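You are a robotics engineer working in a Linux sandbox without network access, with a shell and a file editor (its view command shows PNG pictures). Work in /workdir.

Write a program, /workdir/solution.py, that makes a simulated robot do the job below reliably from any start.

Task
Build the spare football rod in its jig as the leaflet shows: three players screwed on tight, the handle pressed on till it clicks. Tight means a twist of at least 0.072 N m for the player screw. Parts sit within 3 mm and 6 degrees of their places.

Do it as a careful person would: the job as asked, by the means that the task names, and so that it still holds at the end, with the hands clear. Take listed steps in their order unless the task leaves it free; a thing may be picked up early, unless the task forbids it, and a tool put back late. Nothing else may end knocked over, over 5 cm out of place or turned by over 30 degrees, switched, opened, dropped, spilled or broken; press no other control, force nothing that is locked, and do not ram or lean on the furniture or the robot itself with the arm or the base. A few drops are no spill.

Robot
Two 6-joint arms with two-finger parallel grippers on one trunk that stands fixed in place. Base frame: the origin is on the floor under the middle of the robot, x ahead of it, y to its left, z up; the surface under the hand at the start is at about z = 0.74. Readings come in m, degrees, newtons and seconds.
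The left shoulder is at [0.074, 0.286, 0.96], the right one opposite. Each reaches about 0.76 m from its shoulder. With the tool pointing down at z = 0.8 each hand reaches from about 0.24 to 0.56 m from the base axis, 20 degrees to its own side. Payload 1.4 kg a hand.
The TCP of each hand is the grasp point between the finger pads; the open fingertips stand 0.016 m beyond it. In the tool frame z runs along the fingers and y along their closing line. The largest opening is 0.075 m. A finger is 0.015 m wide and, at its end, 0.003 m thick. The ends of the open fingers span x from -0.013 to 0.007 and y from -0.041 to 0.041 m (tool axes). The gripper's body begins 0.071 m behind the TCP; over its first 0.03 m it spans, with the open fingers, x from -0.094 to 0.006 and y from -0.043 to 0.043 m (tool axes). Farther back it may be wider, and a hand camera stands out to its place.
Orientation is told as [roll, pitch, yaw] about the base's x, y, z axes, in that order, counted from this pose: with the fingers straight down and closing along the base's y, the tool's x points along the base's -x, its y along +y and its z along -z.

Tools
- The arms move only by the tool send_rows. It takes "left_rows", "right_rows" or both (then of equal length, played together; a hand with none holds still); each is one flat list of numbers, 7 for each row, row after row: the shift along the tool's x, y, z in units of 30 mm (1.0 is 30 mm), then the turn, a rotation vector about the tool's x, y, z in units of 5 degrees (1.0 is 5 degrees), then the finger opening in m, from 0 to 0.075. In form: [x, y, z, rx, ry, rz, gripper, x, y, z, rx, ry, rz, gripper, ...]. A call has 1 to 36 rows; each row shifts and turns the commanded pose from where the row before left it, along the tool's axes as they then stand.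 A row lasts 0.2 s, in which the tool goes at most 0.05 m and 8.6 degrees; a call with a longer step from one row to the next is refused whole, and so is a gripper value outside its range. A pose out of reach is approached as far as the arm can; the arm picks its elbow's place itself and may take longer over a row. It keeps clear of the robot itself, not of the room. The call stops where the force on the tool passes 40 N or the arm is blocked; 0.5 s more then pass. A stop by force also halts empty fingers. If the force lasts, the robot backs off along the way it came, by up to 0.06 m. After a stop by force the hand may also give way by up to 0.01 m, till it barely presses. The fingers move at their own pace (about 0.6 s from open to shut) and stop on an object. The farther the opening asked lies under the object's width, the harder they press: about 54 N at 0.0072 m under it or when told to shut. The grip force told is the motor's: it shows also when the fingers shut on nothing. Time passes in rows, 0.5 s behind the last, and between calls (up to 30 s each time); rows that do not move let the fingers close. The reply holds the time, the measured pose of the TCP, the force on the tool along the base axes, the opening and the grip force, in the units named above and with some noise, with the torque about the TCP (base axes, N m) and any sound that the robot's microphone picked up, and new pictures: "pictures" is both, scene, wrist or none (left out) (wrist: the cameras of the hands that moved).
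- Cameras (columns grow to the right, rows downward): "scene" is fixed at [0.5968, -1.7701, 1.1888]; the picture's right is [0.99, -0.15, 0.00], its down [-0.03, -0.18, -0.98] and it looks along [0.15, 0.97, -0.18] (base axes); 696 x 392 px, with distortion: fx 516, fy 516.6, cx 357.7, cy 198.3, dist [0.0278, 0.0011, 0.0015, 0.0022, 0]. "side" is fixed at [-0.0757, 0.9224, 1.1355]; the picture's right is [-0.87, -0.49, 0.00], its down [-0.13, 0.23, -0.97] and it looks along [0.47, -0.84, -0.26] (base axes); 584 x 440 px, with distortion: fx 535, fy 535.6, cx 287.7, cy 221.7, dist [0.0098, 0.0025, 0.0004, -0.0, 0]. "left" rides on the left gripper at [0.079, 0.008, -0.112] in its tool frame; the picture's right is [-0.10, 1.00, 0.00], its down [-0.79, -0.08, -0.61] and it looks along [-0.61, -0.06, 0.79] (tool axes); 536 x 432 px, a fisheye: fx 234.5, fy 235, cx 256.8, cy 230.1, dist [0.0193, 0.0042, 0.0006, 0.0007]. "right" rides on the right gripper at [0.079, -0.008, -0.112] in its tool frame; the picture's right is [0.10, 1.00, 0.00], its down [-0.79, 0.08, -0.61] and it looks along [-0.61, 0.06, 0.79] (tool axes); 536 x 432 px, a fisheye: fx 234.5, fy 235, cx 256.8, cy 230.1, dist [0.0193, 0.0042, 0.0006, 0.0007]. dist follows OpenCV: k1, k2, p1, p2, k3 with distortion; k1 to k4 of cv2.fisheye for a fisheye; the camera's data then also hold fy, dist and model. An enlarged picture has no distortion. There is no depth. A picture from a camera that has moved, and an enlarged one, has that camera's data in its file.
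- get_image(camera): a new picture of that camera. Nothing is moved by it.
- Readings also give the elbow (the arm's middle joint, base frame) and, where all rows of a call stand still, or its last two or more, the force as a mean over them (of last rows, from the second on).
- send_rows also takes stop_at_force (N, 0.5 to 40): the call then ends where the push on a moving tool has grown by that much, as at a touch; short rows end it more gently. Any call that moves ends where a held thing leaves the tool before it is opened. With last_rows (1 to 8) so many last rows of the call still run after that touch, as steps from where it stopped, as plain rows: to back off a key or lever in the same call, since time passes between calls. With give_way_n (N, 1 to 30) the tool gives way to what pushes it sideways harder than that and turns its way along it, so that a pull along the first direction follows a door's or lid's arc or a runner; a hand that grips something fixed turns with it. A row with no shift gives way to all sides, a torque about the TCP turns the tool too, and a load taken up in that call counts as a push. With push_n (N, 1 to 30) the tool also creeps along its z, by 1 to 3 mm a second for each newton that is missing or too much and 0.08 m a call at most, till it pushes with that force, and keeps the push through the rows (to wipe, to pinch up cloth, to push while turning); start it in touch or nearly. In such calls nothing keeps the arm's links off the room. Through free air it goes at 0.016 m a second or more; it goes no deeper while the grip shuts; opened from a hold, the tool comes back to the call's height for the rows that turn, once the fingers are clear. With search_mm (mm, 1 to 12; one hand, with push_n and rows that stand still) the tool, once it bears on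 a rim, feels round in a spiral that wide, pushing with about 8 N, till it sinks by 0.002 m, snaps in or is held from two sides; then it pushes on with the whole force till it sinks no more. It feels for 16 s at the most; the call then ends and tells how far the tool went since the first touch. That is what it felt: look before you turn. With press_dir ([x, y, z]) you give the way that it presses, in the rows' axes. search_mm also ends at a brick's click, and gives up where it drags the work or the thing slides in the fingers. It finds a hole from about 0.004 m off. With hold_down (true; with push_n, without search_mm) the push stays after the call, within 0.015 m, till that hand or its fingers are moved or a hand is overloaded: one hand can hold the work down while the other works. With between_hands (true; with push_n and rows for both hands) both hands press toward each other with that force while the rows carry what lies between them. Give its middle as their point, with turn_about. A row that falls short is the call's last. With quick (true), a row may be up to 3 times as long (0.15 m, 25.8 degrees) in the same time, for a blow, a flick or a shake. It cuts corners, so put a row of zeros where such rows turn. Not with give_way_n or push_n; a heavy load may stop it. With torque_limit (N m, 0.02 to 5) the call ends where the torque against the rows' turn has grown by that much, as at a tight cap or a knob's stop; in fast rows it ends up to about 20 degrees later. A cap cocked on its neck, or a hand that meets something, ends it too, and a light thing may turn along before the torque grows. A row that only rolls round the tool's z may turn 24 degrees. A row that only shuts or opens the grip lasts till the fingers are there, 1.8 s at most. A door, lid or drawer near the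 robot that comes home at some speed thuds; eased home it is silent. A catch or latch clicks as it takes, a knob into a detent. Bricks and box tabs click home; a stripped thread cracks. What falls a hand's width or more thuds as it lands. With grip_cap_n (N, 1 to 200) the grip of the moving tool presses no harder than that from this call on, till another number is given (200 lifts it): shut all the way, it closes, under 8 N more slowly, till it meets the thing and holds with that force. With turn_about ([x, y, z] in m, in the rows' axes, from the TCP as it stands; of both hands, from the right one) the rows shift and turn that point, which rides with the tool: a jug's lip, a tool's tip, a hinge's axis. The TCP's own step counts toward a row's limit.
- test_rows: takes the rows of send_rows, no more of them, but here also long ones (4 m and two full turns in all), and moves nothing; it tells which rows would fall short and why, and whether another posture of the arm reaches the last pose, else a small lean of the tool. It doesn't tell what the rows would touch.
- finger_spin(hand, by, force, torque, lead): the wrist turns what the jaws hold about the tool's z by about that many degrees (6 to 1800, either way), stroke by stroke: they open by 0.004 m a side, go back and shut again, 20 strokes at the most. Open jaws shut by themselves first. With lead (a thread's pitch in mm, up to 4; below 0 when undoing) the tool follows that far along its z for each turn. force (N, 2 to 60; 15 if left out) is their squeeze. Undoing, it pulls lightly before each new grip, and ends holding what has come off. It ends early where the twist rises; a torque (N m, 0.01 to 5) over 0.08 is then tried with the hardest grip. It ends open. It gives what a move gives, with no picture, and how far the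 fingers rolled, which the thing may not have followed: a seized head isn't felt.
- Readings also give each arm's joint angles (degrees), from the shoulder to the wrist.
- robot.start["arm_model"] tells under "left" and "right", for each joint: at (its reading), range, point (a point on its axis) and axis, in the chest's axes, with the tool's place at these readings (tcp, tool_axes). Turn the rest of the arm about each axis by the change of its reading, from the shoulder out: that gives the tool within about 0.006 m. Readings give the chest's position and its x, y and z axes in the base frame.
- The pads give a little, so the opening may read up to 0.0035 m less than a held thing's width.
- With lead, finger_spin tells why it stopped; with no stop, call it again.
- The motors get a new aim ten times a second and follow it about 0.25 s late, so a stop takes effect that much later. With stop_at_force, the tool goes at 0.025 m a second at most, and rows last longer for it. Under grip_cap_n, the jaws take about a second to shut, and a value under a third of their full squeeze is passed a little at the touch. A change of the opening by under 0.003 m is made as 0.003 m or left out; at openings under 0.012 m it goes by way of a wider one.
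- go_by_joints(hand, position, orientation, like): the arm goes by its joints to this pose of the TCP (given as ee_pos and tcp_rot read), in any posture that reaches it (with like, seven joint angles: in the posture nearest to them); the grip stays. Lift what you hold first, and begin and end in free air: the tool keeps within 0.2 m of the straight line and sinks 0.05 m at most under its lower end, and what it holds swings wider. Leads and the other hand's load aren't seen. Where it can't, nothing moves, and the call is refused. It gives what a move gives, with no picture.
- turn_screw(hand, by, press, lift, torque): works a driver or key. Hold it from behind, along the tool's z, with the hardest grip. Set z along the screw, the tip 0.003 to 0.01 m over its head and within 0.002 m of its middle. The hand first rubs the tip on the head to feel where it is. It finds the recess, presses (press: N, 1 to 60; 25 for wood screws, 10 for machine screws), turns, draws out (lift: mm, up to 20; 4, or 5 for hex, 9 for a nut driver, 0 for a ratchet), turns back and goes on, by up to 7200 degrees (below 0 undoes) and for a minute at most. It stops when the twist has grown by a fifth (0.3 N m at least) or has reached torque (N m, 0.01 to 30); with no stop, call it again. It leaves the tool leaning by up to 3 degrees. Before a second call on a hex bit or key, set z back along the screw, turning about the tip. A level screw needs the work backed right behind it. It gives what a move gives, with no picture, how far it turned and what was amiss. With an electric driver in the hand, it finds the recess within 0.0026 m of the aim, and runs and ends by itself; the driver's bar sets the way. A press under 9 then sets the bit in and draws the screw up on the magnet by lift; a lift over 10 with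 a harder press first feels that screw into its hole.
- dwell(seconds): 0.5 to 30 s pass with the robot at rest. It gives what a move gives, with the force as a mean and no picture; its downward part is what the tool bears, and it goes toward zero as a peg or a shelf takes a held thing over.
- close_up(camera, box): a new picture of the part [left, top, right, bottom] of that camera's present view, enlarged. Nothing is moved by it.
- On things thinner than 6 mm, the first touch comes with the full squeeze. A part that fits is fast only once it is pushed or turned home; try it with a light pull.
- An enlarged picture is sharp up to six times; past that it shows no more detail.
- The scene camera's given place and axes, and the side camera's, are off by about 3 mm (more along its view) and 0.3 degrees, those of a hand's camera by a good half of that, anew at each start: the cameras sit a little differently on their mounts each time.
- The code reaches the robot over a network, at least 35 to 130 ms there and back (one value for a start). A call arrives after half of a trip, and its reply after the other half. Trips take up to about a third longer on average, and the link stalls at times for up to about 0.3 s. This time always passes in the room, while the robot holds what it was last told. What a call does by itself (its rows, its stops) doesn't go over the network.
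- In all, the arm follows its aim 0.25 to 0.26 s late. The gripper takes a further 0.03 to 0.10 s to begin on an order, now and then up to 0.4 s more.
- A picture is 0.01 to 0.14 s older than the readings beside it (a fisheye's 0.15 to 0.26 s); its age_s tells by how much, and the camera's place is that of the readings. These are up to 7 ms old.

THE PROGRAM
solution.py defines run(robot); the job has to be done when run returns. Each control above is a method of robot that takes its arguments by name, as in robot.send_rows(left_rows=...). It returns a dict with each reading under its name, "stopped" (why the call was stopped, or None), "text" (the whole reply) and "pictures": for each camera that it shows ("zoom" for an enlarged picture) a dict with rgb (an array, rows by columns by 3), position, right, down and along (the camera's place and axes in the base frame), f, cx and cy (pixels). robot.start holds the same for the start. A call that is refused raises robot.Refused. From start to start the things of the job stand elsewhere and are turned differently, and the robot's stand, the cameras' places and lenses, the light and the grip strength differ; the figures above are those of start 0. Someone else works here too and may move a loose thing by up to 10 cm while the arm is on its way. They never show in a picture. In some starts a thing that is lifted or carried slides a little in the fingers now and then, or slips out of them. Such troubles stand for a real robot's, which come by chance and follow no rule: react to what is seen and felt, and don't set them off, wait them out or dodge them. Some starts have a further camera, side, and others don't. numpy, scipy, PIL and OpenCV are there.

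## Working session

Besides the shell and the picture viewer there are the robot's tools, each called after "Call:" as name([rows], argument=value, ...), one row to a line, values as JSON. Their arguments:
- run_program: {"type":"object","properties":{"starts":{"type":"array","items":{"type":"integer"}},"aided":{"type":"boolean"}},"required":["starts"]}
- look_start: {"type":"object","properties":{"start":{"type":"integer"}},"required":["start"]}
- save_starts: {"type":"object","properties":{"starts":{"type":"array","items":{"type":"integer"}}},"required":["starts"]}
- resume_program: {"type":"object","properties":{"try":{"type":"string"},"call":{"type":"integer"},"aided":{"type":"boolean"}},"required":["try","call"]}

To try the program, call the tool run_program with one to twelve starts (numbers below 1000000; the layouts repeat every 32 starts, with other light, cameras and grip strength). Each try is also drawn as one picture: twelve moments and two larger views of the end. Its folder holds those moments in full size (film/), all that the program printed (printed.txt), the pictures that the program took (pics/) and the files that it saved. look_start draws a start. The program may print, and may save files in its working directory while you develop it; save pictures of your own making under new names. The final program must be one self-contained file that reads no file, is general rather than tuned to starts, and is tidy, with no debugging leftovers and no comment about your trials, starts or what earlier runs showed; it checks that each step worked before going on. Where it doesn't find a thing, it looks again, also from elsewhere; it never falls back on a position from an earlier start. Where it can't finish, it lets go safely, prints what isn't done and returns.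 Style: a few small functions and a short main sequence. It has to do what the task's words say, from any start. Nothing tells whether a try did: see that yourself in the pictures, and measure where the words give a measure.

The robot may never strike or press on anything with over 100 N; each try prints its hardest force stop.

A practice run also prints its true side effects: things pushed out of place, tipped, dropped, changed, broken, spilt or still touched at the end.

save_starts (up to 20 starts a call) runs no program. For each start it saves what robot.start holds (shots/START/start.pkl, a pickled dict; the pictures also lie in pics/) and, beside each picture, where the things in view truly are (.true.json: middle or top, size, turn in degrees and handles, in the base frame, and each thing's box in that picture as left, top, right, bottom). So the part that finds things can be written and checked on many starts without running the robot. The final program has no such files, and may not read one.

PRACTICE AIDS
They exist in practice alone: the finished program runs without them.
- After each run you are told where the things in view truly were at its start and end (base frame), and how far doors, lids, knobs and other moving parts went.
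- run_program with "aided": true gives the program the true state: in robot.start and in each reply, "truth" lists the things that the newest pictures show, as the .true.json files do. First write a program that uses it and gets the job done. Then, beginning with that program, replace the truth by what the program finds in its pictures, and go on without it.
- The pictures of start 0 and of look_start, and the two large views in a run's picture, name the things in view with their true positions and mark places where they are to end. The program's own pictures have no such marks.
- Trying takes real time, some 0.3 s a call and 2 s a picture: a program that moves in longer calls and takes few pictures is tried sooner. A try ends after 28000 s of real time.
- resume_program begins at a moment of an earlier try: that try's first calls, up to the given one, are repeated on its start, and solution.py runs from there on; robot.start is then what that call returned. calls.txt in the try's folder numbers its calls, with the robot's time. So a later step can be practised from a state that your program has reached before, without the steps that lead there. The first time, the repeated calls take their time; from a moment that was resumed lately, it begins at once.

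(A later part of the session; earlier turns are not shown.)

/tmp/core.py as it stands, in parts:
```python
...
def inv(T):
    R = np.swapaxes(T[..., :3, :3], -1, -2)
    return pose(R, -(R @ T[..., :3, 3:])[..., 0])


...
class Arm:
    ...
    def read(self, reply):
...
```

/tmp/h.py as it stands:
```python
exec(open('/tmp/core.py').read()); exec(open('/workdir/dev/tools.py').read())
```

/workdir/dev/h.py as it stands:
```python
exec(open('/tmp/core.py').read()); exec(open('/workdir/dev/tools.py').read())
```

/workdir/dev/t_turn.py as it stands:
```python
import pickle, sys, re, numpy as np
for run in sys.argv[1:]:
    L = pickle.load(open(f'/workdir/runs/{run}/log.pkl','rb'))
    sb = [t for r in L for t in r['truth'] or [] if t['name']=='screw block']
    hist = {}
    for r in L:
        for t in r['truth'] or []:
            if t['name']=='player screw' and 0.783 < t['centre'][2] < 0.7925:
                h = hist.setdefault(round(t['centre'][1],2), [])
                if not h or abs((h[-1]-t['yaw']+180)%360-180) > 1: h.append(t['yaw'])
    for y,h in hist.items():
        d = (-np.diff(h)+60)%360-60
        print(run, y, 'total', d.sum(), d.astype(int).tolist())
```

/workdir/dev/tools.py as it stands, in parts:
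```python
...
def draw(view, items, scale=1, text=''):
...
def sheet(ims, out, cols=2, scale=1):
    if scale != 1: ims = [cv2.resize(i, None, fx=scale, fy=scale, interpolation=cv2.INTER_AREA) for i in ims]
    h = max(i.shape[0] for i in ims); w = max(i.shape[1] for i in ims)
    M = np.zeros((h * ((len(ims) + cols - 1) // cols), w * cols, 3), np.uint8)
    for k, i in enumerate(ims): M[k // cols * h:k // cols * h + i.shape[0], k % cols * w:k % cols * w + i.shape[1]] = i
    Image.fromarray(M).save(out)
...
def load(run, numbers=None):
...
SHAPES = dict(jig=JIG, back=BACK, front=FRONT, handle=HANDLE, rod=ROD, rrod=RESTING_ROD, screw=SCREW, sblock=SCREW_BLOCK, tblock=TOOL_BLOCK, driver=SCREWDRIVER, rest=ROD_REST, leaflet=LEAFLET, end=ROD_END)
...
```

Call:
run_program(starts=[12,13,14,15,16,17,18,19,20,21,6,10], aided=true)

```text
start 12: the program ran to its end; ended at 2201 s after 1218 calls; force stops 0; side effects: none; picture: runs/039_start12/film.png
truly, at the start (base frame, m): drilled steel rod middle [0.599, 0.131, 0.762], turned 93.0 degrees; player back half middle [0.338, 0.582, 0.749], turned 177.0 degrees; player front half middle [0.315, 0.012, 0.747], turned -170.0 degrees; player back half middle [0.344, 0.334, 0.749], turned -57.0 degrees; player front half middle [0.327, -0.138, 0.747], turned -87.0 degrees; player back half middle [0.344, 0.18, 0.749], turned -1.0 degrees; player front half middle [0.429, -0.372, 0.747], turned -34.0 degrees; player screw middle [0.286, -0.272, 0.743], turned 158.0 degrees; player screw middle [0.365, -0.033, 0.743], turned 180.0 degrees; player screw middle [0.323, -0.207, 0.743], turned 95.0 degrees; rod handle middle [0.518, -0.209, 0.756], turned -104.0 degrees; screw block middle [0.435,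 -0.19, 0.75], turned -90.0 degrees; electric cross screwdriver middle [0.55, -0.341, 0.899], turned 0.0 degrees; way bar (green end pushed in: it drives in; red: o middle [0.55, -0.346, 0.848], slid to 0.005 (shut -0.005, open 0.005); electric cross screwdriver shaft middle [0.55, -0.34, 0.795], turned to -0.0 degrees (shut 0.0, open 360.0); tool block middle [0.55, -0.34, 0.775], turned 0.0 degrees
truly, at the end (base frame, m): drilled steel rod middle [0.494, 0.11, 0.784], turned 40.0 degrees; player back half middle [0.475, 0.14, 0.779], turned -90.0 degrees; player front half middle [0.474, 0.33, 0.791], turned -90.0 degrees; player back half middle [0.475, 0.33, 0.779], turned -90.0 degrees; player front half middle [0.474, -0.05, 0.791], turned -90.0 degrees; player back half middle [0.475, -0.05, 0.779], turned -90.0 degrees; player front half middle [0.475, 0.14, 0.791], turned -90.0 degrees; player screw middle [0.495, -0.05, 0.786], turned -53.0 degrees; player screw middle [0.495, 0.33, 0.786], turned -57.0 degrees; player screw middle [0.495, 0.14, 0.786], turned -21.0 degrees; rod handle middle [0.494, -0.195, 0.784], turned 179.0 degrees; cross screwdriver middle [0.481, 0.493, 0.755], turned 5.0 degrees; electric cross screwdriver middle [0.55, -0.341, 0.899], turned 0.0 degrees; way bar (green end pushed in: it drives in; red: o middle [0.55, -0.346, 0.848], slid to 0.005 (shut -0.005, open 0.005); electric cross screwdriver shaft middle [0.55, -0.34, 0.795], turned to -0.0 degrees (shut 0.0, open 360.0); tool block middle [0.55, -0.34, 0.775], turned 0.0 degrees
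truly, parts that move: way bar (green end pushed in: it drives in; red: o slides from -5 (shut) to 5 (open) mm: 5 at the start, 5 to 5 on the way, 5 at the end; electric cross screwdriver shaft turns from 0 (shut) to 360 (open) degrees: -0 at the start, -0 to -0 on the way, -0 at the end
the middle back half: it is not where it was
The rod is built.

start 13: the program ran to its end; ended at 2360 s after 1286 calls; force stops 0; side effects: none; picture: runs/039_start13/film.png
truly, at the start (base frame, m): drilled steel rod middle [0.612, 0.15, 0.762], turned 81.0 degrees; player back half middle [0.323, 0.505, 0.749], turned -162.0 degrees; player front half middle [0.318, 0.079, 0.747], turned 10.0 degrees; player back half middle [0.341, 0.355, 0.749], turned 97.0 degrees; player front half middle [0.343, -0.081, 0.747], turned 2.0 degrees; player back half middle [0.295, 0.207, 0.749], turned 42.0 degrees; player front half middle [0.334, -0.25, 0.747], turned 23.0 degrees; player screw middle [0.292, -0.043, 0.743], turned -137.0 degrees; player screw middle [0.46, -0.233, 0.743], turned 163.0 degrees; player screw middle [0.405, -0.272, 0.743], turned -141.0 degrees; rod handle middle [0.495, -0.15, 0.756], turned -83.0 degrees; electric cross screwdriver middle [0.55, -0.291, 0.899], turned 0.0 degrees; screw block middle [0.435, -0.14, 0.75], turned -90.0 degrees; way bar (green end pushed in: it drives in; red: o middle [0.55, -0.296, 0.848], slid to 0.005 (shut -0.005, open 0.005); electric cross screwdriver shaft middle [0.55, -0.29, 0.795], turned to -0.0 degrees (shut 0.0, open 360.0); tool block middle [0.55, -0.29, 0.775], turned 0.0 degrees
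truly, at the end (base frame, m): drilled steel rod middle [0.495, 0.16, 0.784], turned 44.0 degrees; player back half middle [0.475, 0.38, 0.779], turned -90.0 degrees; player front half middle [0.475, 0.379, 0.791], turned -90.0 degrees; player back half middle [0.475, 0.19, 0.779], turned -90.0 degrees; player front half middle [0.475, 0.0, 0.791], turned -90.0 degrees; player back half middle [0.475, 0.0, 0.779], turned -90.0 degrees; player front half middle [0.475, 0.19, 0.791], turned -90.0 degrees; player screw middle [0.495, 0.38, 0.786], turned -29.0 degrees; player screw middle [0.495, 0.19, 0.786], turned -61.0 degrees; player screw middle [0.495, 0.0, 0.786], turned -3.0 degrees; rod handle middle [0.495, -0.145, 0.784], turned 180.0 degrees; electric cross screwdriver middle [0.55, -0.291, 0.899], turned 0.0 degrees; cross screwdriver middle [0.554, 0.527, 0.755], turned -18.0 degrees; way bar (green end pushed in: it drives in; red: o middle [0.55, -0.296, 0.848], slid to 0.005 (shut -0.005, open 0.005)
truly, parts that move: way bar (green end pushed in: it drives in; red: o slides from -5 (shut) to 5 (open) mm: 5 at the start, 5 to 5 on the way, 5 at the end; electric cross screwdriver shaft turns from 0 (shut) to 360 (open) degrees: -0 at the start, -0 to -0 on the way, -0 at the end
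The rod is built.

start 14: the program ran to its end; ended at 1186 s after 717 calls; force stops 0; side effects: none; picture: runs/039_start14/film.png
truly, at the start (base frame, m): drilled steel rod middle [0.623, 0.076, 0.762], turned 87.0 degrees; player back half middle [0.311, 0.346, 0.749], turned 3.0 degrees; player front half middle [0.325, -0.088, 0.747], turned 5.0 degrees; player back half middle [0.33, 0.203, 0.749], turned -2.0 degrees; player front half middle [0.36, -0.274, 0.747], turned 13.0 degrees; player back half middle [0.327, 0.06, 0.749], turned 165.0 degrees; player front half middle [0.39, -0.515, 0.747], turned 145.0 degrees; player screw middle [0.393, -0.1, 0.743], turned 179.0 degrees; player screw middle [0.427, -0.38, 0.743], turned 129.0 degrees; rod handle middle [0.551, -0.321, 0.756], turned -106.0 degrees; cross screwdriver middle [0.444, 0.435, 0.755], turned -28.0 degrees; screw block middle [0.435, -0.29, 0.75], turned -90.0 degrees; electric cross screwdriver middle [0.55, -0.441, 0.899], turned 0.0 degrees; way bar (green end pushed in: it drives in; red: o middle [0.55, -0.445, 0.848], slid to 0.005 (shut -0.005, open 0.005); electric cross screwdriver shaft middle [0.55, -0.44, 0.795], turned to -0.0 degrees (shut 0.0, open 360.0); tool block middle [0.55, -0.44, 0.775], turned 0.0 degrees
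truly, at the end (base frame, m): drilled steel rod middle [0.495, 0.01, 0.784], turned 6.0 degrees; player back half middle [0.475, 0.041, 0.779], turned -90.0 degrees; player front half middle [0.475, 0.229, 0.791], turned -90.0 degrees; player back half middle [0.475, 0.23, 0.779], turned -90.0 degrees; player front half middle [0.475, -0.15, 0.791], turned -90.0 degrees; player back half middle [0.475, -0.15, 0.779], turned -90.0 degrees; player front half middle [0.475, 0.039, 0.791], turned -91.0 degrees; player screw middle [0.394, -0.099, 0.743], turned 177.0 degrees; player screw middle [0.495, -0.15, 0.791], turned -153.0 degrees; player screw middle [0.495, 0.23, 0.791], turned -162.0 degrees; rod handle middle [0.551, -0.321, 0.756], turned -106.0 degrees; cross screwdriver middle [0.444, 0.435, 0.755], turned -28.0 degrees; electric cross screwdriver middle [0.55, -0.441, 0.899], turned 0.0 degrees; way bar (green end pushed in: it drives in; red: o middle [0.55, -0.445, 0.848], slid to 0.005 (shut -0.005, open 0.005); screw block middle [0.435, -0.29, 0.75], turned -90.0 degrees; electric cross screwdriver shaft middle [0.55, -0.44, 0.795], turned to -0.0 degrees (shut 0.0, open 360.0)
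truly, parts that move: way bar (green end pushed in: it drives in; red: o slides from -5 (shut) to 5 (open) mm: 5 at the start, 5 to 5 on the way, 5 at the end; electric cross screwdriver shaft turns from 0 (shut) to 360 (open) degrees: -0 at the start, -0 to -0 on the way, -0 at the end
setting the middle screw: no hand gets at it
setting the middle screw: no hand gets at it
setting the middle screw: no hand gets at it
setting the middle screw: no hand gets at it
setting the middle screw: no hand gets at it
setting the middle screw: no hand gets at it
setting the middle screw: no hand gets at it
setting the middle screw: no hand gets at it
Not done: setting the middle screw, tightening the left screw, tightening the right screw, tightening the middle screw, the handle.

start 15: the program ran to its end; ended at 1170 s after 751 calls; force stops 0; side effects: none; picture: runs/039_start15/film.png
truly, at the start (base frame, m): drilled steel rod middle [0.605, 0.09, 0.762], turned 90.0 degrees; player back half middle [0.305, 0.374, 0.749], turned 1.0 degrees; player front half middle [0.356, 0.011, 0.747], turned -72.0 degrees; player back half middle [0.411, 0.351, 0.749], turned 95.0 degrees; player front half middle [0.354, -0.167, 0.747], turned 0.0 degrees; player back half middle [0.365, 0.188, 0.749], turned -1.0 degrees; player front half middle [0.41, -0.42, 0.747], turned -123.0 degrees; player screw middle [0.367, -0.274, 0.743], turned 160.0 degrees; player screw middle [0.36, -0.325, 0.743], turned -140.0 degrees; rod handle middle [0.561, -0.285, 0.756], turned -106.0 degrees; screw block middle [0.435, -0.29, 0.75], turned -90.0 degrees; electric cross screwdriver middle [0.55, -0.441, 0.899], turned 0.0 degrees; cross screwdriver middle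 [0.479, 0.44, 0.755], turned 9.0 degrees; way bar (green end pushed in: it drives in; red: o middle [0.55, -0.446, 0.848], slid to 0.005 (shut -0.005, open 0.005); electric cross screwdriver shaft middle [0.55, -0.44, 0.795], turned to -0.0 degrees (shut 0.0, open 360.0); tool block middle [0.55, -0.44, 0.775], turned 0.0 degrees
truly, at the end (base frame, m): drilled steel rod middle [0.495, 0.01, 0.784], turned 4.0 degrees; player back half middle [0.475, -0.15, 0.779], turned -89.0 degrees; player front half middle [0.474, 0.23, 0.791], turned -90.0 degrees; player back half middle [0.475, 0.04, 0.779], turned -90.0 degrees; player front half middle [0.475, -0.15, 0.791], turned -89.0 degrees; player back half middle [0.475, 0.23, 0.779], turned -90.0 degrees; player front half middle [0.475, 0.041, 0.791], turned -90.0 degrees; player screw middle [0.495, 0.23, 0.791], turned -162.0 degrees; player screw middle [0.68, -0.027, 0.743], turned 148.0 degrees; player screw middle [0.495, -0.15, 0.791], turned 164.0 degrees; rod handle middle [0.561, -0.285, 0.756], turned -106.0 degrees; cross screwdriver middle [0.479, 0.44, 0.755], turned 9.0 degrees; electric cross screwdriver middle [0.55, -0.441, 0.899], turned 0.0 degrees; way bar (green end pushed in: it drives in; red: o middle [0.55, -0.446, 0.848], slid to 0.005 (shut -0.005, open 0.005); screw block middle [0.435, -0.29, 0.75], turned -90.0 degrees; electric cross screwdriver shaft middle [0.55, -0.44, 0.795], turned to -0.0 degrees (shut 0.0, open 360.0)
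truly, parts that move: way bar (green end pushed in: it drives in; red: o slides from -5 (shut) to 5 (open) mm: 5 at the start, 5 to 5 on the way, 5 at the end; electric cross screwdriver shaft turns from 0 (shut) to 360 (open) degrees: -0 at the start, -0 to -0 on the way, -0 at the end
the right front half: it does not lie in its nest
setting the middle screw: it is not where it was
setting the middle screw: no hand gets at it
setting the middle screw: no hand gets at it
setting the middle screw: no hand gets at it
setting the middle screw: no hand gets at it
setting the middle screw: no hand gets at it
setting the middle screw: no hand gets at it
setting the middle screw: no hand gets at it
Not done: setting the middle screw, tightening the left screw, tightening the right screw, tightening the middle screw, the handle.

start 16: the program ran to its end; ended at 504 s after 327 calls; force stops 0; side effects: none; picture: runs/039_start16/film.png
truly, at the start (base frame, m): drilled steel rod middle [0.627, 0.195, 0.762], turned 93.0 degrees; player back half middle [0.383, 0.661, 0.749], turned 77.0 degrees; player front half middle [0.382, 0.169, 0.747], turned 178.0 degrees; player back half middle [0.295, 0.207, 0.749], turned -9.0 degrees; player front half middle [0.334, -0.156, 0.747], turned 100.0 degrees; player back half middle [0.386, 0.314, 0.749], turned 174.0 degrees; player front half middle [0.394, -0.308, 0.747], turned -74.0 degrees; player screw middle [0.321, -0.214, 0.743], turned -174.0 degrees; player screw middle [0.395, -0.236, 0.743], turned 137.0 degrees; player screw middle [0.691, -0.099, 0.743], turned -168.0 degrees; rod handle middle [0.51, -0.105, 0.756], turned -80.0 degrees; electric cross screwdriver middle [0.55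, -0.291, 0.899], turned 0.0 degrees; screw block middle [0.435, -0.14, 0.75], turned -90.0 degrees; electric cross screwdriver shaft middle [0.55, -0.29, 0.795], turned to -0.0 degrees (shut 0.0, open 360.0); tool block middle [0.55, -0.29, 0.775], turned 0.0 degrees; cross screwdriver middle [0.558, 0.579, 0.755], turned -24.0 degrees
truly, at the end (base frame, m): drilled steel rod middle [0.627, 0.195, 0.762], turned 93.0 degrees; player back half middle [0.475, 0.19, 0.779], turned -90.0 degrees; player front half middle [0.382, 0.169, 0.747], turned 178.0 degrees; player back half middle [0.475, 0.38, 0.779], turned -90.0 degrees; player front half middle [0.334, -0.156, 0.747], turned 100.0 degrees; player back half middle [0.475, 0.0, 0.779], turned -90.0 degrees; player front half middle [0.394, -0.308, 0.747], turned -74.0 degrees; player screw middle [0.321, -0.214, 0.743], turned -174.0 degrees; player screw middle [0.395, -0.236, 0.743], turned 137.0 degrees; player screw middle [0.691, -0.099, 0.743], turned -168.0 degrees; rod handle middle [0.531, -0.189, 0.756], turned 60.0 degrees; electric cross screwdriver middle [0.55, -0.291, 0.899], turned 0.0 degrees; way bar (green end pushed in: it drives in; red: o middle [0.55, -0.296, 0.848], slid to 0.005 (shut -0.005, open 0.005); cross screwdriver middle [0.558, 0.579, 0.755], turned -24.0 degrees; electric cross screwdriver shaft middle [0.55, -0.29, 0.795], turned to -0.0 degrees (shut 0.0, open 360.0)
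truly, parts that move: electric cross screwdriver shaft turns from 0 (shut) to 360 (open) degrees: -0 at the start, -0 to -0 on the way, -0 at the end; way bar (green end pushed in: it drives in; red: o slides from -5 (shut) to 5 (open) mm: 5 at the start, 5 to 5 on the way, 5 at the end
the rod: the rod is not where it was
the rod: the rod is not where it was
the rod: the rod is not where it was
the rod: the rod is not where it was
the rod: the rod is not where it was
the rod: the rod is not where it was
the rod: the rod is not where it was
the rod: the rod is not where it was
Not done: the rod, the left front half, the right front half, the middle front half, setting the left screw, setting the right screw, setting the middle screw, tightening the left screw, tightening the right screw, tightening the middle screw, the handle.

start 17: the program ran to its end; ended at 1072 s after 651 calls; force stops 0; side effects: none; picture: runs/039_start17/film.png
truly, at the start (base frame, m): drilled steel rod middle [0.569, 0.168, 0.762], turned 88.0 degrees; player back half middle [0.3, 0.371, 0.749], turned -48.0 degrees; player front half middle [0.288, -0.03, 0.747], turned 0.0 degrees; player back half middle [0.296, 0.233, 0.749], turned -66.0 degrees; player front half middle [0.294, -0.162, 0.747], turned 167.0 degrees; player back half middle [0.284, 0.088, 0.749], turned 56.0 degrees; player front half middle [0.277, -0.3, 0.747], turned -43.0 degrees; player screw middle [0.526, -0.191, 0.743], turned -89.0 degrees; player screw middle [0.37, -0.449, 0.743], turned -127.0 degrees; rod handle middle [0.607, -0.235, 0.756], turned -112.0 degrees; electric cross screwdriver middle [0.5, -0.391, 0.899], turned 0.0 degrees; way bar (green end pushed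 in: it drives in; red: o middle [0.5, -0.396, 0.848], slid to 0.005 (shut -0.005, open 0.005); electric cross screwdriver shaft middle [0.5, -0.39, 0.795], turned to -0.0 degrees (shut 0.0, open 360.0); screw block middle [0.385, -0.24, 0.75], turned -90.0 degrees; tool block middle [0.5, -0.39, 0.775], turned 0.0 degrees; cross screwdriver middle [0.389, 0.484, 0.755], turned 9.0 degrees
truly, at the end (base frame, m): drilled steel rod middle [0.445, 0.06, 0.784], turned 5.0 degrees; player back half middle [0.425, 0.09, 0.779], turned -90.0 degrees; player front half middle [0.424, -0.1, 0.791], turned -90.0 degrees; player back half middle [0.425, 0.28, 0.779], turned -90.0 degrees; player front half middle [0.425, 0.28, 0.791], turned -90.0 degrees; player back half middle [0.425, -0.1, 0.779], turned -90.0 degrees; player front half middle [0.424, 0.089, 0.791], turned -90.0 degrees; player screw middle [0.445, 0.28, 0.791], turned -143.0 degrees; player screw middle [0.445, -0.1, 0.791], turned -162.0 degrees; player screw middle [0.507, 0.065, 0.743], turned 164.0 degrees; rod handle middle [0.607, -0.235, 0.756], turned -112.0 degrees; cross screwdriver middle [0.389, 0.484, 0.755], turned 9.0 degrees; electric cross screwdriver middle [0.5, -0.391, 0.899], turned 0.0 degrees; way bar (green end pushed in: it drives in; red: o middle [0.5, -0.396, 0.848], slid to 0.005 (shut -0.005, open 0.005); electric cross screwdriver shaft middle [0.5, -0.39, 0.795], turned to -0.0 degrees (shut 0.0, open 360.0); tool block middle [0.5, -0.39, 0.775], turned 0.0 degrees
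truly, parts that move: way bar (green end pushed in: it drives in; red: o slides from -5 (shut) to 5 (open) mm: 5 at the start, 5 to 5 on the way, 5 at the end; electric cross screwdriver shaft turns from 0 (shut) to 360 (open) degrees: -0 at the start, -0 to -0 on the way, -0 at the end
the middle back half: it is not where it was
setting the middle screw: the fingers did not shut on it
setting the middle screw: the fingers did not shut on it
setting the middle screw: the fingers did not shut on it
setting the middle screw: the fingers did not shut on it
setting the middle screw: the fingers did not shut on it
setting the middle screw: the fingers did not shut on it
setting the middle screw: the fingers did not shut on it
setting the middle screw: the fingers did not shut on it
Not done: setting the middle screw, tightening the left screw, tightening the right screw, tightening the middle screw, the handle.

start 18: the program ran to its end; ended at 2389 s after 1322 calls; force stops 0; side effects: none; picture: runs/039_start18/film.png
truly, at the start (base frame, m): drilled steel rod middle [0.608, 0.143, 0.762], turned 90.0 degrees; player back half middle [0.388, 0.568, 0.749], turned -176.0 degrees; player front half middle [0.376, 0.066, 0.747], turned 9.0 degrees; player back half middle [0.338, 0.37, 0.749], turned -74.0 degrees; player front half middle [0.353, -0.101, 0.747], turned -161.0 degrees; player back half middle [0.346, 0.195, 0.749], turned -80.0 degrees; player front half middle [0.341, -0.294, 0.747], turned -57.0 degrees; player screw middle [0.344, -0.205, 0.743], turned -143.0 degrees; player screw middle [0.287, -0.054, 0.743], turned 147.0 degrees; rod handle middle [0.515, -0.225, 0.756], turned -95.0 degrees; screw block middle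 [0.435, -0.19, 0.75], turned -90.0 degrees; electric cross screwdriver middle [0.55, -0.341, 0.899], turned 0.0 degrees; way bar (green end pushed in: it drives in; red: o middle [0.55, -0.345, 0.848], slid to 0.005 (shut -0.005, open 0.005); tool block middle [0.55, -0.34, 0.775], turned 0.0 degrees; rod rest middle [0.608, 0.143, 0.751], turned -90.0 degrees
truly, at the end (base frame, m): drilled steel rod middle [0.494, 0.111, 0.784], turned 25.0 degrees; player back half middle [0.475, 0.14, 0.779], turned -90.0 degrees; player front half middle [0.474, 0.141, 0.791], turned -90.0 degrees; player back half middle [0.475, 0.33, 0.779], turned -90.0 degrees; player front half middle [0.474, 0.33, 0.791], turned -90.0 degrees; player back half middle [0.475, -0.05, 0.779], turned -90.0 degrees; player front half middle [0.474, -0.051, 0.791], turned -91.0 degrees; player screw middle [0.495, 0.14, 0.786], turned -46.0 degrees; player screw middle [0.495, -0.05, 0.786], turned -89.0 degrees; rod handle middle [0.494, -0.194, 0.784], turned 179.0 degrees; electric cross screwdriver middle [0.55, -0.341, 0.899], turned 0.0 degrees; way bar (green end pushed in: it drives in; red: o middle [0.55, -0.345, 0.848], slid to 0.005 (shut -0.005, open 0.005); electric cross screwdriver shaft middle [0.55, -0.34, 0.795], turned to -0.0 degrees (shut 0.0, open 360.0); tool block middle [0.55, -0.34, 0.775], turned 0.0 degrees; cross screwdriver middle [0.571, 0.508, 0.755], turned 18.0 degrees; screw block middle [0.435, -0.19, 0.75], turned -90.0 degrees
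truly, parts that move: way bar (green end pushed in: it drives in; red: o slides from -5 (shut) to 5 (open) mm: 5 at the start, 5 to 5 on the way, 5 at the end; electric cross screwdriver shaft turns from 0 (shut) to 360 (open) degrees: -0 at the start, -0 to -0 on the way, -0 at the end
The rod is built.

start 19: the program ran to its end; ended at 966 s after 613 calls; force stops 0; side effects: none; picture: runs/039_start19/film.png
truly, at the start (base frame, m): drilled steel rod middle [0.627, 0.241, 0.762], turned 87.0 degrees; player back half middle [0.311, 0.501, 0.749], turned 2.0 degrees; player front half middle [0.368, 0.015, 0.747], turned 171.0 degrees; player back half middle [0.343, 0.384, 0.749], turned -74.0 degrees; player front half middle [0.343, -0.104, 0.747], turned -127.0 degrees; player back half middle [0.353, 0.226, 0.749], turned -8.0 degrees; player front half middle [0.444, -0.313, 0.747], turned 178.0 degrees; player screw middle [0.313, 0.039, 0.743], turned 141.0 degrees; rod handle middle [0.552, -0.167, 0.756], turned -91.0 degrees; screw block middle [0.435, -0.14, 0.75], turned -90.0 degrees; electric cross screwdriver middle [0.55, -0.291, 0.899], turned 0.0 degrees; way bar (green end pushed in: it drives in; red: o middle [0.55, -0.295, 0.848], slid to 0.005 (shut -0.005, open 0.005); electric cross screwdriver shaft middle [0.55, -0.29, 0.795], turned to -0.0 degrees (shut 0.0, open 360.0); tool block middle [0.55, -0.29, 0.775], turned 0.0 degrees; rod rest middle [0.627, 0.241, 0.751], turned -93.0 degrees
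truly, at the end (base frame, m): drilled steel rod middle [0.495, 0.16, 0.784], turned 3.0 degrees; player back half middle [0.474, 0.191, 0.779], turned -90.0 degrees; player front half middle [0.475, 0.379, 0.791], turned -91.0 degrees; player back half middle [0.475, 0.38, 0.779], turned -90.0 degrees; player front half middle [0.475, 0.0, 0.791], turned -90.0 degrees; player back half middle [0.475, 0.001, 0.779], turned -90.0 degrees; player front half middle [0.475, 0.189, 0.791], turned -91.0 degrees; player screw middle [0.495, 0.38, 0.791], turned -156.0 degrees; player screw middle [0.732, -0.091, 0.743], turned 159.0 degrees; rod handle middle [0.552, -0.167, 0.756], turned -91.0 degrees; cross screwdriver middle [0.498, 0.594, 0.755], turned -2.0 degrees; electric cross screwdriver middle [0.55, -0.291, 0.899], turned 0.0 degrees; way bar (green end pushed in: it drives in; red: o middle [0.55, -0.295, 0.848], slid to 0.005 (shut -0.005, open 0.005)
truly, parts that move: way bar (green end pushed in: it drives in; red: o slides from -5 (shut) to 5 (open) mm: 5 at the start, 5 to 5 on the way, 5 at the end; electric cross screwdriver shaft turns from 0 (shut) to 360 (open) degrees: -0 at the start, -0 to -0 on the way, -0 at the end
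setting the middle screw: no hand gets at it
setting the middle screw: no hand gets at it
setting the middle screw: no hand gets at it
setting the middle screw: no hand gets at it
setting the middle screw: no hand gets at it
setting the middle screw: no hand gets at it
setting the middle screw: no hand gets at it
setting the middle screw: no hand gets at it
Not done: setting the middle screw, tightening the left screw, tightening the right screw, tightening the middle screw, the handle.

start 20: the program ran to its end; ended at 2281 s after 1262 calls; force stops 0; side effects: none; picture: runs/039_start20/film.png
truly, at the start (base frame, m): drilled steel rod middle [0.589, 0.088, 0.762], turned 91.0 degrees; player back half middle [0.345, 0.53, 0.749], turned -110.0 degrees; player front half middle [0.31, -0.041, 0.747], turned 7.0 degrees; player back half middle [0.346, 0.246, 0.749], turned 150.0 degrees; player front half middle [0.357, -0.153, 0.747], turned -88.0 degrees; player back half middle [0.334, 0.086, 0.749], turned 107.0 degrees; player front half middle [0.348, -0.351, 0.747], turned -69.0 degrees; player screw middle [0.376, 0.005, 0.743], turned -161.0 degrees; rod handle middle [0.53, -0.286, 0.756], turned -90.0 degrees; screw block middle [0.435, -0.24, 0.75], turned -90.0 degrees; electric cross screwdriver middle [0.55, -0.391, 0.899], turned 0.0 degrees; way bar (green end pushed in: it drives in; red: o middle [0.55, -0.396, 0.848], slid to 0.005 (shut -0.005, open 0.005); electric cross screwdriver shaft middle [0.55, -0.39, 0.795], turned to -0.0 degrees (shut 0.0, open 360.0); cross screwdriver middle [0.562, 0.479, 0.755], turned -3.0 degrees; tool block middle [0.55, -0.39, 0.775], turned 0.0 degrees
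truly, at the end (base frame, m): drilled steel rod middle [0.495, 0.06, 0.784], turned 50.0 degrees; player back half middle [0.475, -0.1, 0.779], turned -90.0 degrees; player front half middle [0.474, -0.1, 0.791], turned -90.0 degrees; player back half middle [0.475, 0.28, 0.779], turned -90.0 degrees; player front half middle [0.475, 0.28, 0.791], turned -90.0 degrees; player back half middle [0.475, 0.09, 0.779], turned -90.0 degrees; player front half middle [0.475, 0.09, 0.791], turned -90.0 degrees; player screw middle [0.495, 0.28, 0.786], turned 72.0 degrees; rod handle middle [0.494, -0.245, 0.784], turned 180.0 degrees; electric cross screwdriver middle [0.55, -0.391, 0.899], turned 0.0 degrees; way bar (green end pushed in: it drives in; red: o middle [0.55, -0.396, 0.848], slid to 0.005 (shut -0.005, open 0.005); electric cross screwdriver shaft middle [0.55, -0.39, 0.795], turned to -0.0 degrees (shut 0.0, open 360.0); screw block middle [0.435, -0.24, 0.75], turned -90.0 degrees; tool block middle [0.55, -0.39, 0.775], turned 0.0 degrees; cross screwdriver middle [0.562, 0.479, 0.755], turned -3.0 degrees
truly, parts that move: way bar (green end pushed in: it drives in; red: o slides from -5 (shut) to 5 (open) mm: 5 at the start, 5 to 5 on the way, 5 at the end; electric cross screwdriver shaft turns from 0 (shut) to 360 (open) degrees: -0 at the start, -0 to -0 on the way, -0 at the end
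setting the middle screw: it is not where it was
The rod is built.

start 21: the program ran to its end; ended at 2263 s after 1277 calls; force stops 0; side effects: none; picture: runs/039_start21/film.png
truly, at the start (base frame, m): drilled steel rod middle [0.628, 0.213, 0.762], turned 91.0 degrees; player back half middle [0.329, 0.45, 0.749], turned 7.0 degrees; player front half middle [0.353, 0.067, 0.747], turned -91.0 degrees; player back half middle [0.358, 0.301, 0.749], turned -18.0 degrees; player front half middle [0.341, -0.027, 0.747], turned -166.0 degrees; player back half middle [0.356, 0.17, 0.749], turned -3.0 degrees; player front half middle [0.392, -0.344, 0.747], turned -116.0 degrees; player screw middle [0.369, -0.199, 0.743], turned -166.0 degrees; player screw middle [0.378, -0.239, 0.743], turned 114.0 degrees; rod handle middle [0.555, -0.198, 0.756], turned -89.0 degrees; screw block middle [0.435, -0.19, 0.75], turned -90.0 degrees; electric cross screwdriver middle [0.55, -0.341, 0.899], turned 0.0 degrees; way bar (green end pushed in: it drives in; red: o middle [0.55, -0.345, 0.848], slid to 0.005 (shut -0.005, open 0.005); electric cross screwdriver shaft middle [0.55, -0.34, 0.795], turned to -0.0 degrees (shut 0.0, open 360.0); tool block middle [0.55, -0.34, 0.775], turned 0.0 degrees; rod rest middle [0.628, 0.213, 0.751], turned -89.0 degrees
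truly, at the end (base frame, m): drilled steel rod middle [0.495, 0.11, 0.784], turned 32.0 degrees; player back half middle [0.475, 0.14, 0.779], turned -90.0 degrees; player front half middle [0.475, 0.33, 0.791], turned -90.0 degrees; player back half middle [0.475, 0.33, 0.779], turned -90.0 degrees; player front half middle [0.475, -0.05, 0.791], turned -90.0 degrees; player back half middle [0.475, -0.05, 0.779], turned -90.0 degrees; player front half middle [0.475, 0.139, 0.791], turned -90.0 degrees; player screw middle [0.495, 0.33, 0.786], turned -55.0 degrees; player screw middle [0.495, -0.05, 0.786], turned -59.0 degrees; rod handle middle [0.494, -0.195, 0.784], turned 0.0 degrees; cross screwdriver middle [0.477, 0.49, 0.755], turned -26.0 degrees; electric cross screwdriver middle [0.55, -0.341, 0.899], turned 0.0 degrees; way bar (green end pushed in: it drives in; red: o middle [0.55, -0.345, 0.848], slid to 0.005 (shut -0.005, open 0.005); electric cross screwdriver shaft middle [0.55, -0.34, 0.795], turned to -0.0 degrees (shut 0.0, open 360.0); tool block middle [0.55, -0.34, 0.775], turned 0.0 degrees; screw block middle [0.435, -0.19, 0.75], turned -90.0 degrees
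truly, parts that move: way bar (green end pushed in: it drives in; red: o slides from -5 (shut) to 5 (open) mm: 5 at the start, 5 to 5 on the way, 5 at the end; electric cross screwdriver shaft turns from 0 (shut) to 360 (open) degrees: -0 at the start, -0 to -0 on the way, -0 at the end
setting the left screw: it has swung in the fingers
setting the left screw: it has swung in the fingers
setting the middle screw: it has swung in the fingers
setting the middle screw: it is not where it was
The rod is built.

start 6: the program ran to its end; ended at 2324 s after 1319 calls; force stops 0; side effects: none; picture: runs/039_start6/film.png
truly, at the start (base frame, m): drilled steel rod middle [0.632, 0.113, 0.762], turned 86.0 degrees; player back half middle [0.334, 0.409, 0.749], turned 27.0 degrees; player front half middle [0.343, -0.108, 0.747], turned 63.0 degrees; player back half middle [0.344, 0.215, 0.749], turned 78.0 degrees; player front half middle [0.336, -0.213, 0.747], turned -74.0 degrees; player back half middle [0.339, 0.026, 0.749], turned 168.0 degrees; player front half middle [0.438, -0.428, 0.747], turned -145.0 degrees; player screw middle [0.426, -0.338, 0.743], turned -151.0 degrees; player screw middle [0.477, -0.211, 0.743], turned 170.0 degrees; rod handle middle [0.555, -0.205, 0.756], turned -72.0 degrees; screw block middle [0.435, -0.24, 0.75], turned -90.0 degrees; electric cross screwdriver middle [0.55, -0.391, 0.899], turned 0.0 degrees; tool block middle [0.55, -0.39, 0.775], turned 0.0 degrees; rod rest middle [0.632, 0.113, 0.751], turned -94.0 degrees
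truly, at the end (base frame, m): drilled steel rod middle [0.495, 0.06, 0.784], turned 22.0 degrees; player back half middle [0.475, 0.28, 0.779], turned -90.0 degrees; player front half middle [0.475, 0.279, 0.791], turned -90.0 degrees; player back half middle [0.475, 0.09, 0.779], turned -91.0 degrees; player front half middle [0.474, -0.101, 0.791], turned -90.0 degrees; player back half middle [0.475, -0.1, 0.779], turned -90.0 degrees; player front half middle [0.475, 0.09, 0.791], turned -91.0 degrees; rod handle middle [0.494, -0.245, 0.784], turned 179.0 degrees; electric cross screwdriver middle [0.55, -0.391, 0.899], turned 0.0 degrees; cross screwdriver middle [0.499, 0.473, 0.755], turned -1.0 degrees; way bar (green end pushed in: it drives in; red: o middle [0.55, -0.396, 0.848], slid to 0.005 (shut -0.005, open 0.005); screw block middle [0.435, -0.24, 0.75], turned -90.0 degrees; electric cross screwdriver shaft middle [0.55, -0.39, 0.795], turned to -0.0 degrees (shut 0.0, open 360.0); tool block middle [0.55, -0.39, 0.775], turned 0.0 degrees
truly, parts that move: electric cross screwdriver shaft turns from 0 (shut) to 360 (open) degrees: -0 at the start, -0 to -0 on the way, -0 at the end; way bar (green end pushed in: it drives in; red: o slides from -5 (shut) to 5 (open) mm: 5 at the start, 5 to 5 on the way, 5 at the end
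The rod is built.

start 10: the program ran to its end; ended at 2210 s after 1235 calls; force stops 0; side effects: none; picture: runs/039_start10/film.png
truly, at the start (base frame, m): drilled steel rod middle [0.674, 0.071, 0.762], turned 91.0 degrees; player back half middle [0.467, 0.413, 0.749], turned -75.0 degrees; player front half middle [0.383, -0.037, 0.747], turned -143.0 degrees; player back half middle [0.417, 0.281, 0.749], turned 17.0 degrees; player front half middle [0.405, -0.215, 0.747], turned -6.0 degrees; player back half middle [0.406, 0.089, 0.749], turned -151.0 degrees; player front half middle [0.468, -0.379, 0.747], turned 116.0 degrees; player screw middle [0.617, -0.13, 0.743], turned -178.0 degrees; player screw middle [0.488, -0.316, 0.743], turned -121.0 degrees; player screw middle [0.35, -0.177, 0.743], turned 140.0 degrees; rod handle middle [0.601, -0.274, 0.756], turned -93.0 degrees; screw block middle [0.485, -0.24, 0.75], turned -90.0 degrees; electric cross screwdriver middle [0.6, -0.391, 0.899], turned 0.0 degrees; way bar (green end pushed in: it drives in; red: o middle [0.6, -0.396, 0.848], slid to 0.005 (shut -0.005, open 0.005); electric cross screwdriver shaft middle [0.6, -0.39, 0.795], turned to -0.0 degrees (shut 0.0, open 360.0); tool block middle [0.6, -0.39, 0.775], turned 0.0 degrees
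truly, at the end (base frame, m): drilled steel rod middle [0.545, 0.06, 0.784], turned 8.0 degrees; player back half middle [0.525, 0.09, 0.779], turned -89.0 degrees; player front half middle [0.525, 0.28, 0.791], turned -90.0 degrees; player back half middle [0.525, 0.28, 0.779], turned -90.0 degrees; player front half middle [0.524, -0.1, 0.791], turned -90.0 degrees; player back half middle [0.525, -0.1, 0.779], turned -90.0 degrees; player front half middle [0.525, 0.09, 0.791], turned -90.0 degrees; player screw middle [0.545, 0.09, 0.786], turned -60.0 degrees; player screw middle [0.544, -0.1, 0.786], turned -44.0 degrees; player screw middle [0.545, 0.28, 0.786], turned 19.0 degrees; rod handle middle [0.544, -0.245, 0.784], turned 179.0 degrees; electric cross screwdriver middle [0.6, -0.391, 0.899], turned 0.0 degrees; way bar (green end pushed in: it drives in; red: o middle [0.6, -0.396, 0.848], slid to 0.005 (shut -0.005, open 0.005); screw block middle [0.485, -0.24, 0.75], turned -90.0 degrees
truly, parts that move: way bar (green end pushed in: it drives in; red: o slides from -5 (shut) to 5 (open) mm: 5 at the start, 5 to 5 on the way, 5 at the end; electric cross screwdriver shaft turns from 0 (shut) to 360 (open) degrees: -0 at the start, -0 to -0 on the way, -0 at the end
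The rod is built.
```

```bash
cd /workdir && python3 dev/t_turn.py 039_start12 039_start13 039_start18 039_start20 039_start21 039_start6 039_start10 2>&1 | cut -c1-200 | tail -30; for s in 14 15 16 17 19; do echo == $s; grep -E "^\[[0-9]+\]    " runs/039_start$s/notes.txt | cut -c7-75 | tr '\n' ';' | tr -s ' '; echo; done
```

```text
039_start12 0.33 total 2019.0 [150, 150, 150, 149, 150, 149, 150, 150, 150, 150, 150, 149, 150, 70, 2, 2, -2]
039_start12 -0.05 total 2016.0 [149, 150, 150, 150, 149, 150, 149, 149, 150, 149, 149, 151, 149, 59, 11, 2]
039_start12 0.14 total 2021.0 [149, 151, 149, 150, 150, 149, 150, 152, 150, 150, 149, 151, 149, 53, 17, 2]
039_start13 0.38 total 2017.0 [149, 150, 148, 150, 149, 151, 149, 150, 149, 150, 150, 148, 149, 60, 6, 6, 3]
039_start13 0.0 total 2009.0 [110, 109, 109, 109, 110, 110, 109, 110, 110, 109, 109, 109, 110, 109, 110, 109, 110, 104, 35, 3, 3, 3]
039_start13 0.19 total 2020.0 [149, 150, 150, 149, 150, 149, 149, 149, 149, 150, 148, 149, 150, 64, 15]
039_start18 0.33 total 2021.0 [151, 150, 151, 150, 150, 150, 150, 150, 150, 151, 150, 150, 149, 66, 3]
039_start18 -0.05 total 2046.0 [150, 150, 149, 150, 149, 149, 150, 150, 149, 149, 150, 148, 146, 66, 13, 5, 23]
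039_start18 0.14 total 2021.0 [150, 150, 151, 150, 149, 149, 150, 150, 149, 150, 149, 151, 150, 69, 2, 2]
039_start20 0.28 total 2013.0 [150, 149, 151, 150, 149, 149, 150, 149, 149, 149, 150, 150, 149, 66, 3]
039_start20 -0.1 total 2018.0 [150, 149, 150, 150, 149, 150, 149, 150, 150, 150, 150, 149, 150, 70, 2]
039_start20 0.09 total 2018.0 [150, 150, 150, 150, 149, 150, 150, 150, 149, 148, 150, 149, 149, 74]
039_start21 0.33 total 2020.0 [149, 151, 150, 148, 151, 150, 150, 150, 149, 150, 150, 149, 150, 65, 8]
039_start21 -0.05 total 2021.0 [150, 150, 150, 150, 150, 150, 149, 150, 150, 149, 150, 148, 149, 71, 5]
039_start21 0.14 total 2021.0 [149, 150, 150, 150, 150, 150, 150, 149, 150, 150, 149, 150, 150, 68, 6]
039_start6 0.28 total 2012.0 [150, 150, 149, 150, 150, 150, 150, 150, 149, 150, 149, 149, 150, 58, 6, 2]
039_start6 -0.1 total 2048.0 [150, 148, 150, 150, 150, 149, 150, 149, 149, 149, 150, 148, 151, 68, 9, 2, 26]
039_start6 0.09 total 2016.0 [149, 150, 149, 150, 150, 149, 150, 150, 149, 150, 150, 149, 149, 60, 10, 2]
039_start10 0.28 total 2018.0 [150, 150, 149, 150, 150, 150, 149, 150, 149, 150, 150, 150, 150, 69, 2]
039_start10 -0.1 total 2017.0 [135, 134, 135, 134, 135, 135, 134, 135, 134, 135, 134, 135, 134, 141, 121, 4, 2]
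039_start10 0.09 total 2021.0 [120, 120, 119, 119, 119, 119, 120, 119, 120, 120, 119, 121, 120, 120, 120, 120, 91, 5, 2, 8]
== 14
 jig (0.0 0.0 0.0 | 0.0 0.0 0.0); back (-164.5 183.0 -30.0 | 0.0 0.0 88.0); back (-173.5 0.0 -30.0 | 0.0 0.0 -104.0); back (-187.0 327.0 -30.0 | 0.0 0.0 96.0); front (-172.0 -108.0 -44.0 | 0.0 0.0 96.0); front (-118.0 -571.5 -44.0 | 0.0 0.0 -128.0); front (-140.5 -297.0 -44.0 | 0.0 0.0 104.0); handle (57.5 -363.0 -28.5 | 0.0 0.0 72.0); driver (-101.5 420.0 -29.0 | 0.0 0.0 -27.0); rrod (125.0 67.5 -22.0 | 0.0 0.0 88.0); leaflet (218.0 -74.5 -44.0 | 0.0 0.0 1.0); tblock (54.4 -478.8 26.9 | 0.2 0.0 -0.0); sblock (-60.0 -329.4 -23.6 | 0.0 -0.1 -0.1); screw (-77.4 -434.8 -39.1 | -0.2 4.4 58.0); screw (-95.7 -126.5 -39.3 | 0.1 4.3 -110.5); screw (124.1 -356.9 -39.1 | -0.3 4.4 83.6);
== 15
 jig (0.0 0.0 0.0 | 0.0 0.0 0.0); back (-128.5 168.0 -30.0 | 0.0 0.0 88.0); back (-190.0 355.5 -30.0 | 0.0 0.0 88.0); back (-104.5 310.5 -30.0 | 0.0 0.0 -176.0); front (-140.5 -187.5 -44.0 | 0.0 0.0 88.0); front (-119.5 -22.5 -44.0 | 0.0 0.0 16.0); front (-68.5 -471.0 -44.0 | 0.0 0.0 -32.0); handle (69.5 -327.0 -28.5 | 0.0 0.0 72.0); driver (-71.5 391.5 -29.0 | 0.0 0.0 9.0); rrod (107.0 81.0 -22.0 | 0.0 0.0 90.5); leaflet (225.5 -97.0 -44.0 | 0.0 0.0 3.0); tblock (55.0 -480.7 26.1 | -0.4 0.3 0.2); sblock (-61.0 -330.0 -22.8 | 0.1 0.0 -0.1); screw (-140.4 -352.6 -39.3 | -0.1 4.3 -73.7); screw (-128.1 -329.3 -39.2 | 0.1 4.4 88.8);
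== 16
 jig (0.0 0.0 0.0 | 0.0 0.0 0.0); back (-131.5 477.0 -30.0 | 0.0 0.0 168.0); back (-196.0 36.0 -30.0 | 0.0 0.0 80.0); back (-112.0 105.0 -30.0 | 0.0 0.0 -96.0); front (-181.0 -352.5 -44.0 | 0.0 0.0 -168.0); front (-113.5 -40.5 -44.0 | 0.0 0.0 -88.0); front (-86.5 -493.5 -44.0 | 0.0 0.0 16.0); handle (15.5 -292.5 -28.5 | 0.0 0.0 99.0); driver (12.5 409.5 -29.0 | 0.0 0.0 -27.0); rrod (183.5 31.5 -22.0 | 0.0 0.0 82.0); leaflet (213.5 -91.0 -44.0 | 0.0 0.0 -8.0); tblock (55.3 -484.6 26.1 | -0.2 0.2 0.2); sblock (-60.8 -332.4 -24.3 | -0.0 -0.0 -0.3); screw (-87.4 -420.0 -39.2 | -0.0 4.4 -152.4); screw (-171.6 -390.4 -39.3 | 0.1 4.3 -102.8);
== 17
 jig (0.0 0.0 0.0 | 0.0 0.0 0.0); back (-176.5 9.0 -30.0 | 0.0 0.0 144.0); back (-130.0 151.5 -30.0 | 0.0 0.0 24.0); back (-130.0 294.0 -30.0 | 0.0 0.0 40.0); front (-154.0 -376.5 -44.0 | 0.0 0.0 48.0); front (-157.0 -100.5 -44.0 | 0.0 0.0 88.0); front (-155.5 -273.0 -44.0 | 0.0 0.0 -104.0); handle (164.0 -330.0 -28.5 | 0.0 0.0 69.0); driver (-110.5 385.5 -29.0 | 0.0 0.0 9.0); rrod (122.0 111.0 -22.0 | 0.0 0.0 88.0); leaflet (173.0 63.5 -44.0 | 0.0 0.0 -3.0); tblock (54.2 -484.0 24.0 | 0.0 0.1 -0.5); sblock (-60.4 -333.3 -24.1 | -0.0 0.1 -0.3); screw (-61.1 -545.0 -39.2 | -0.1 4.3 163.2); screw (96.4 -274.4 -39.2 | 0.1 4.4 -159.0); screw (60.4 -54.2 -39.3 | -0.1 4.4 75.1);
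== 19
 jig (0.0 0.0 0.0 | 0.0 0.0 0.0); back (-133.0 199.5 -30.0 | 0.0 0.0 16.0); back (-137.5 55.5 -30.0 | 0.0 0.0 80.0); back (-185.5 331.5 -30.0 | 0.0 0.0 96.0); front (-130.0 -195.0 -44.0 | 0.0 0.0 -96.0); front (-136.0 -307.5 -44.0 | 0.0 0.0 -40.0); front (-56.5 -523.5 -44.0 | 0.0 0.0 -96.0); handle (59.0 -358.5 -28.5 | 0.0 0.0 90.0); driver (-52.0 403.5 -29.0 | 0.0 0.0 -3.0); rrod (129.5 79.5 -22.0 | 0.0 0.0 87.0); leaflet (227.0 -4.0 -44.0 | 0.0 0.0 1.0); tblock (55.8 -485.1 26.3 | -0.1 0.1 0.2); sblock (-59.6 -329.7 -23.6 | 0.0 0.1 0.0); screw (-43.1 -267.7 -39.1 | 0.0 4.4 68.4); screw (-169.9 -142.8 -39.3 | -0.1 4.3 -148.8); screw (234.2 -299.7 -39.3 | -1.0 4.3 87.2);
```

```bash
cd /workdir && python3 - <<'EOF'
import pickle
for s in (14, 15, 17, 19):
    L = pickle.load(open(f'runs/039_start{s}/log.pkl', 'rb')); print(s, len(L))
EOF
python3 - <<'EOF'
exec(open('/workdir/dev/h.py').read())
ims = []
for s in (14, 15, 17, 19):
    run = f'039_start{s}'; L0 = pickle.load(open(f'/workdir/runs/{run}/log.pkl', 'rb'))
    ks = [k for k, r in enumerate(L0) if any(it[0] == 'near' and it[1] == 'screw' for it in r['items'])]
    ks = ks[-3:] if s == 17 else ks[-1:]
    L = load(run, ks)
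    for k in ks:
        r = L[k]; last = {}
        for tag, name, eye, T0, T, share in r['items']: last[name] = (SHAPES[name], r['eye'] @ inv(eye) @ T, share)
        ims.append(draw(r['view'], [x[:2] for x in last.values()], 1, '%d v%d' % (s, k)))
sheet(ims, '/tmp/a.png', 3, 0.85)
EOF
```

```text
14 160
15 182
17 137
19 149
```

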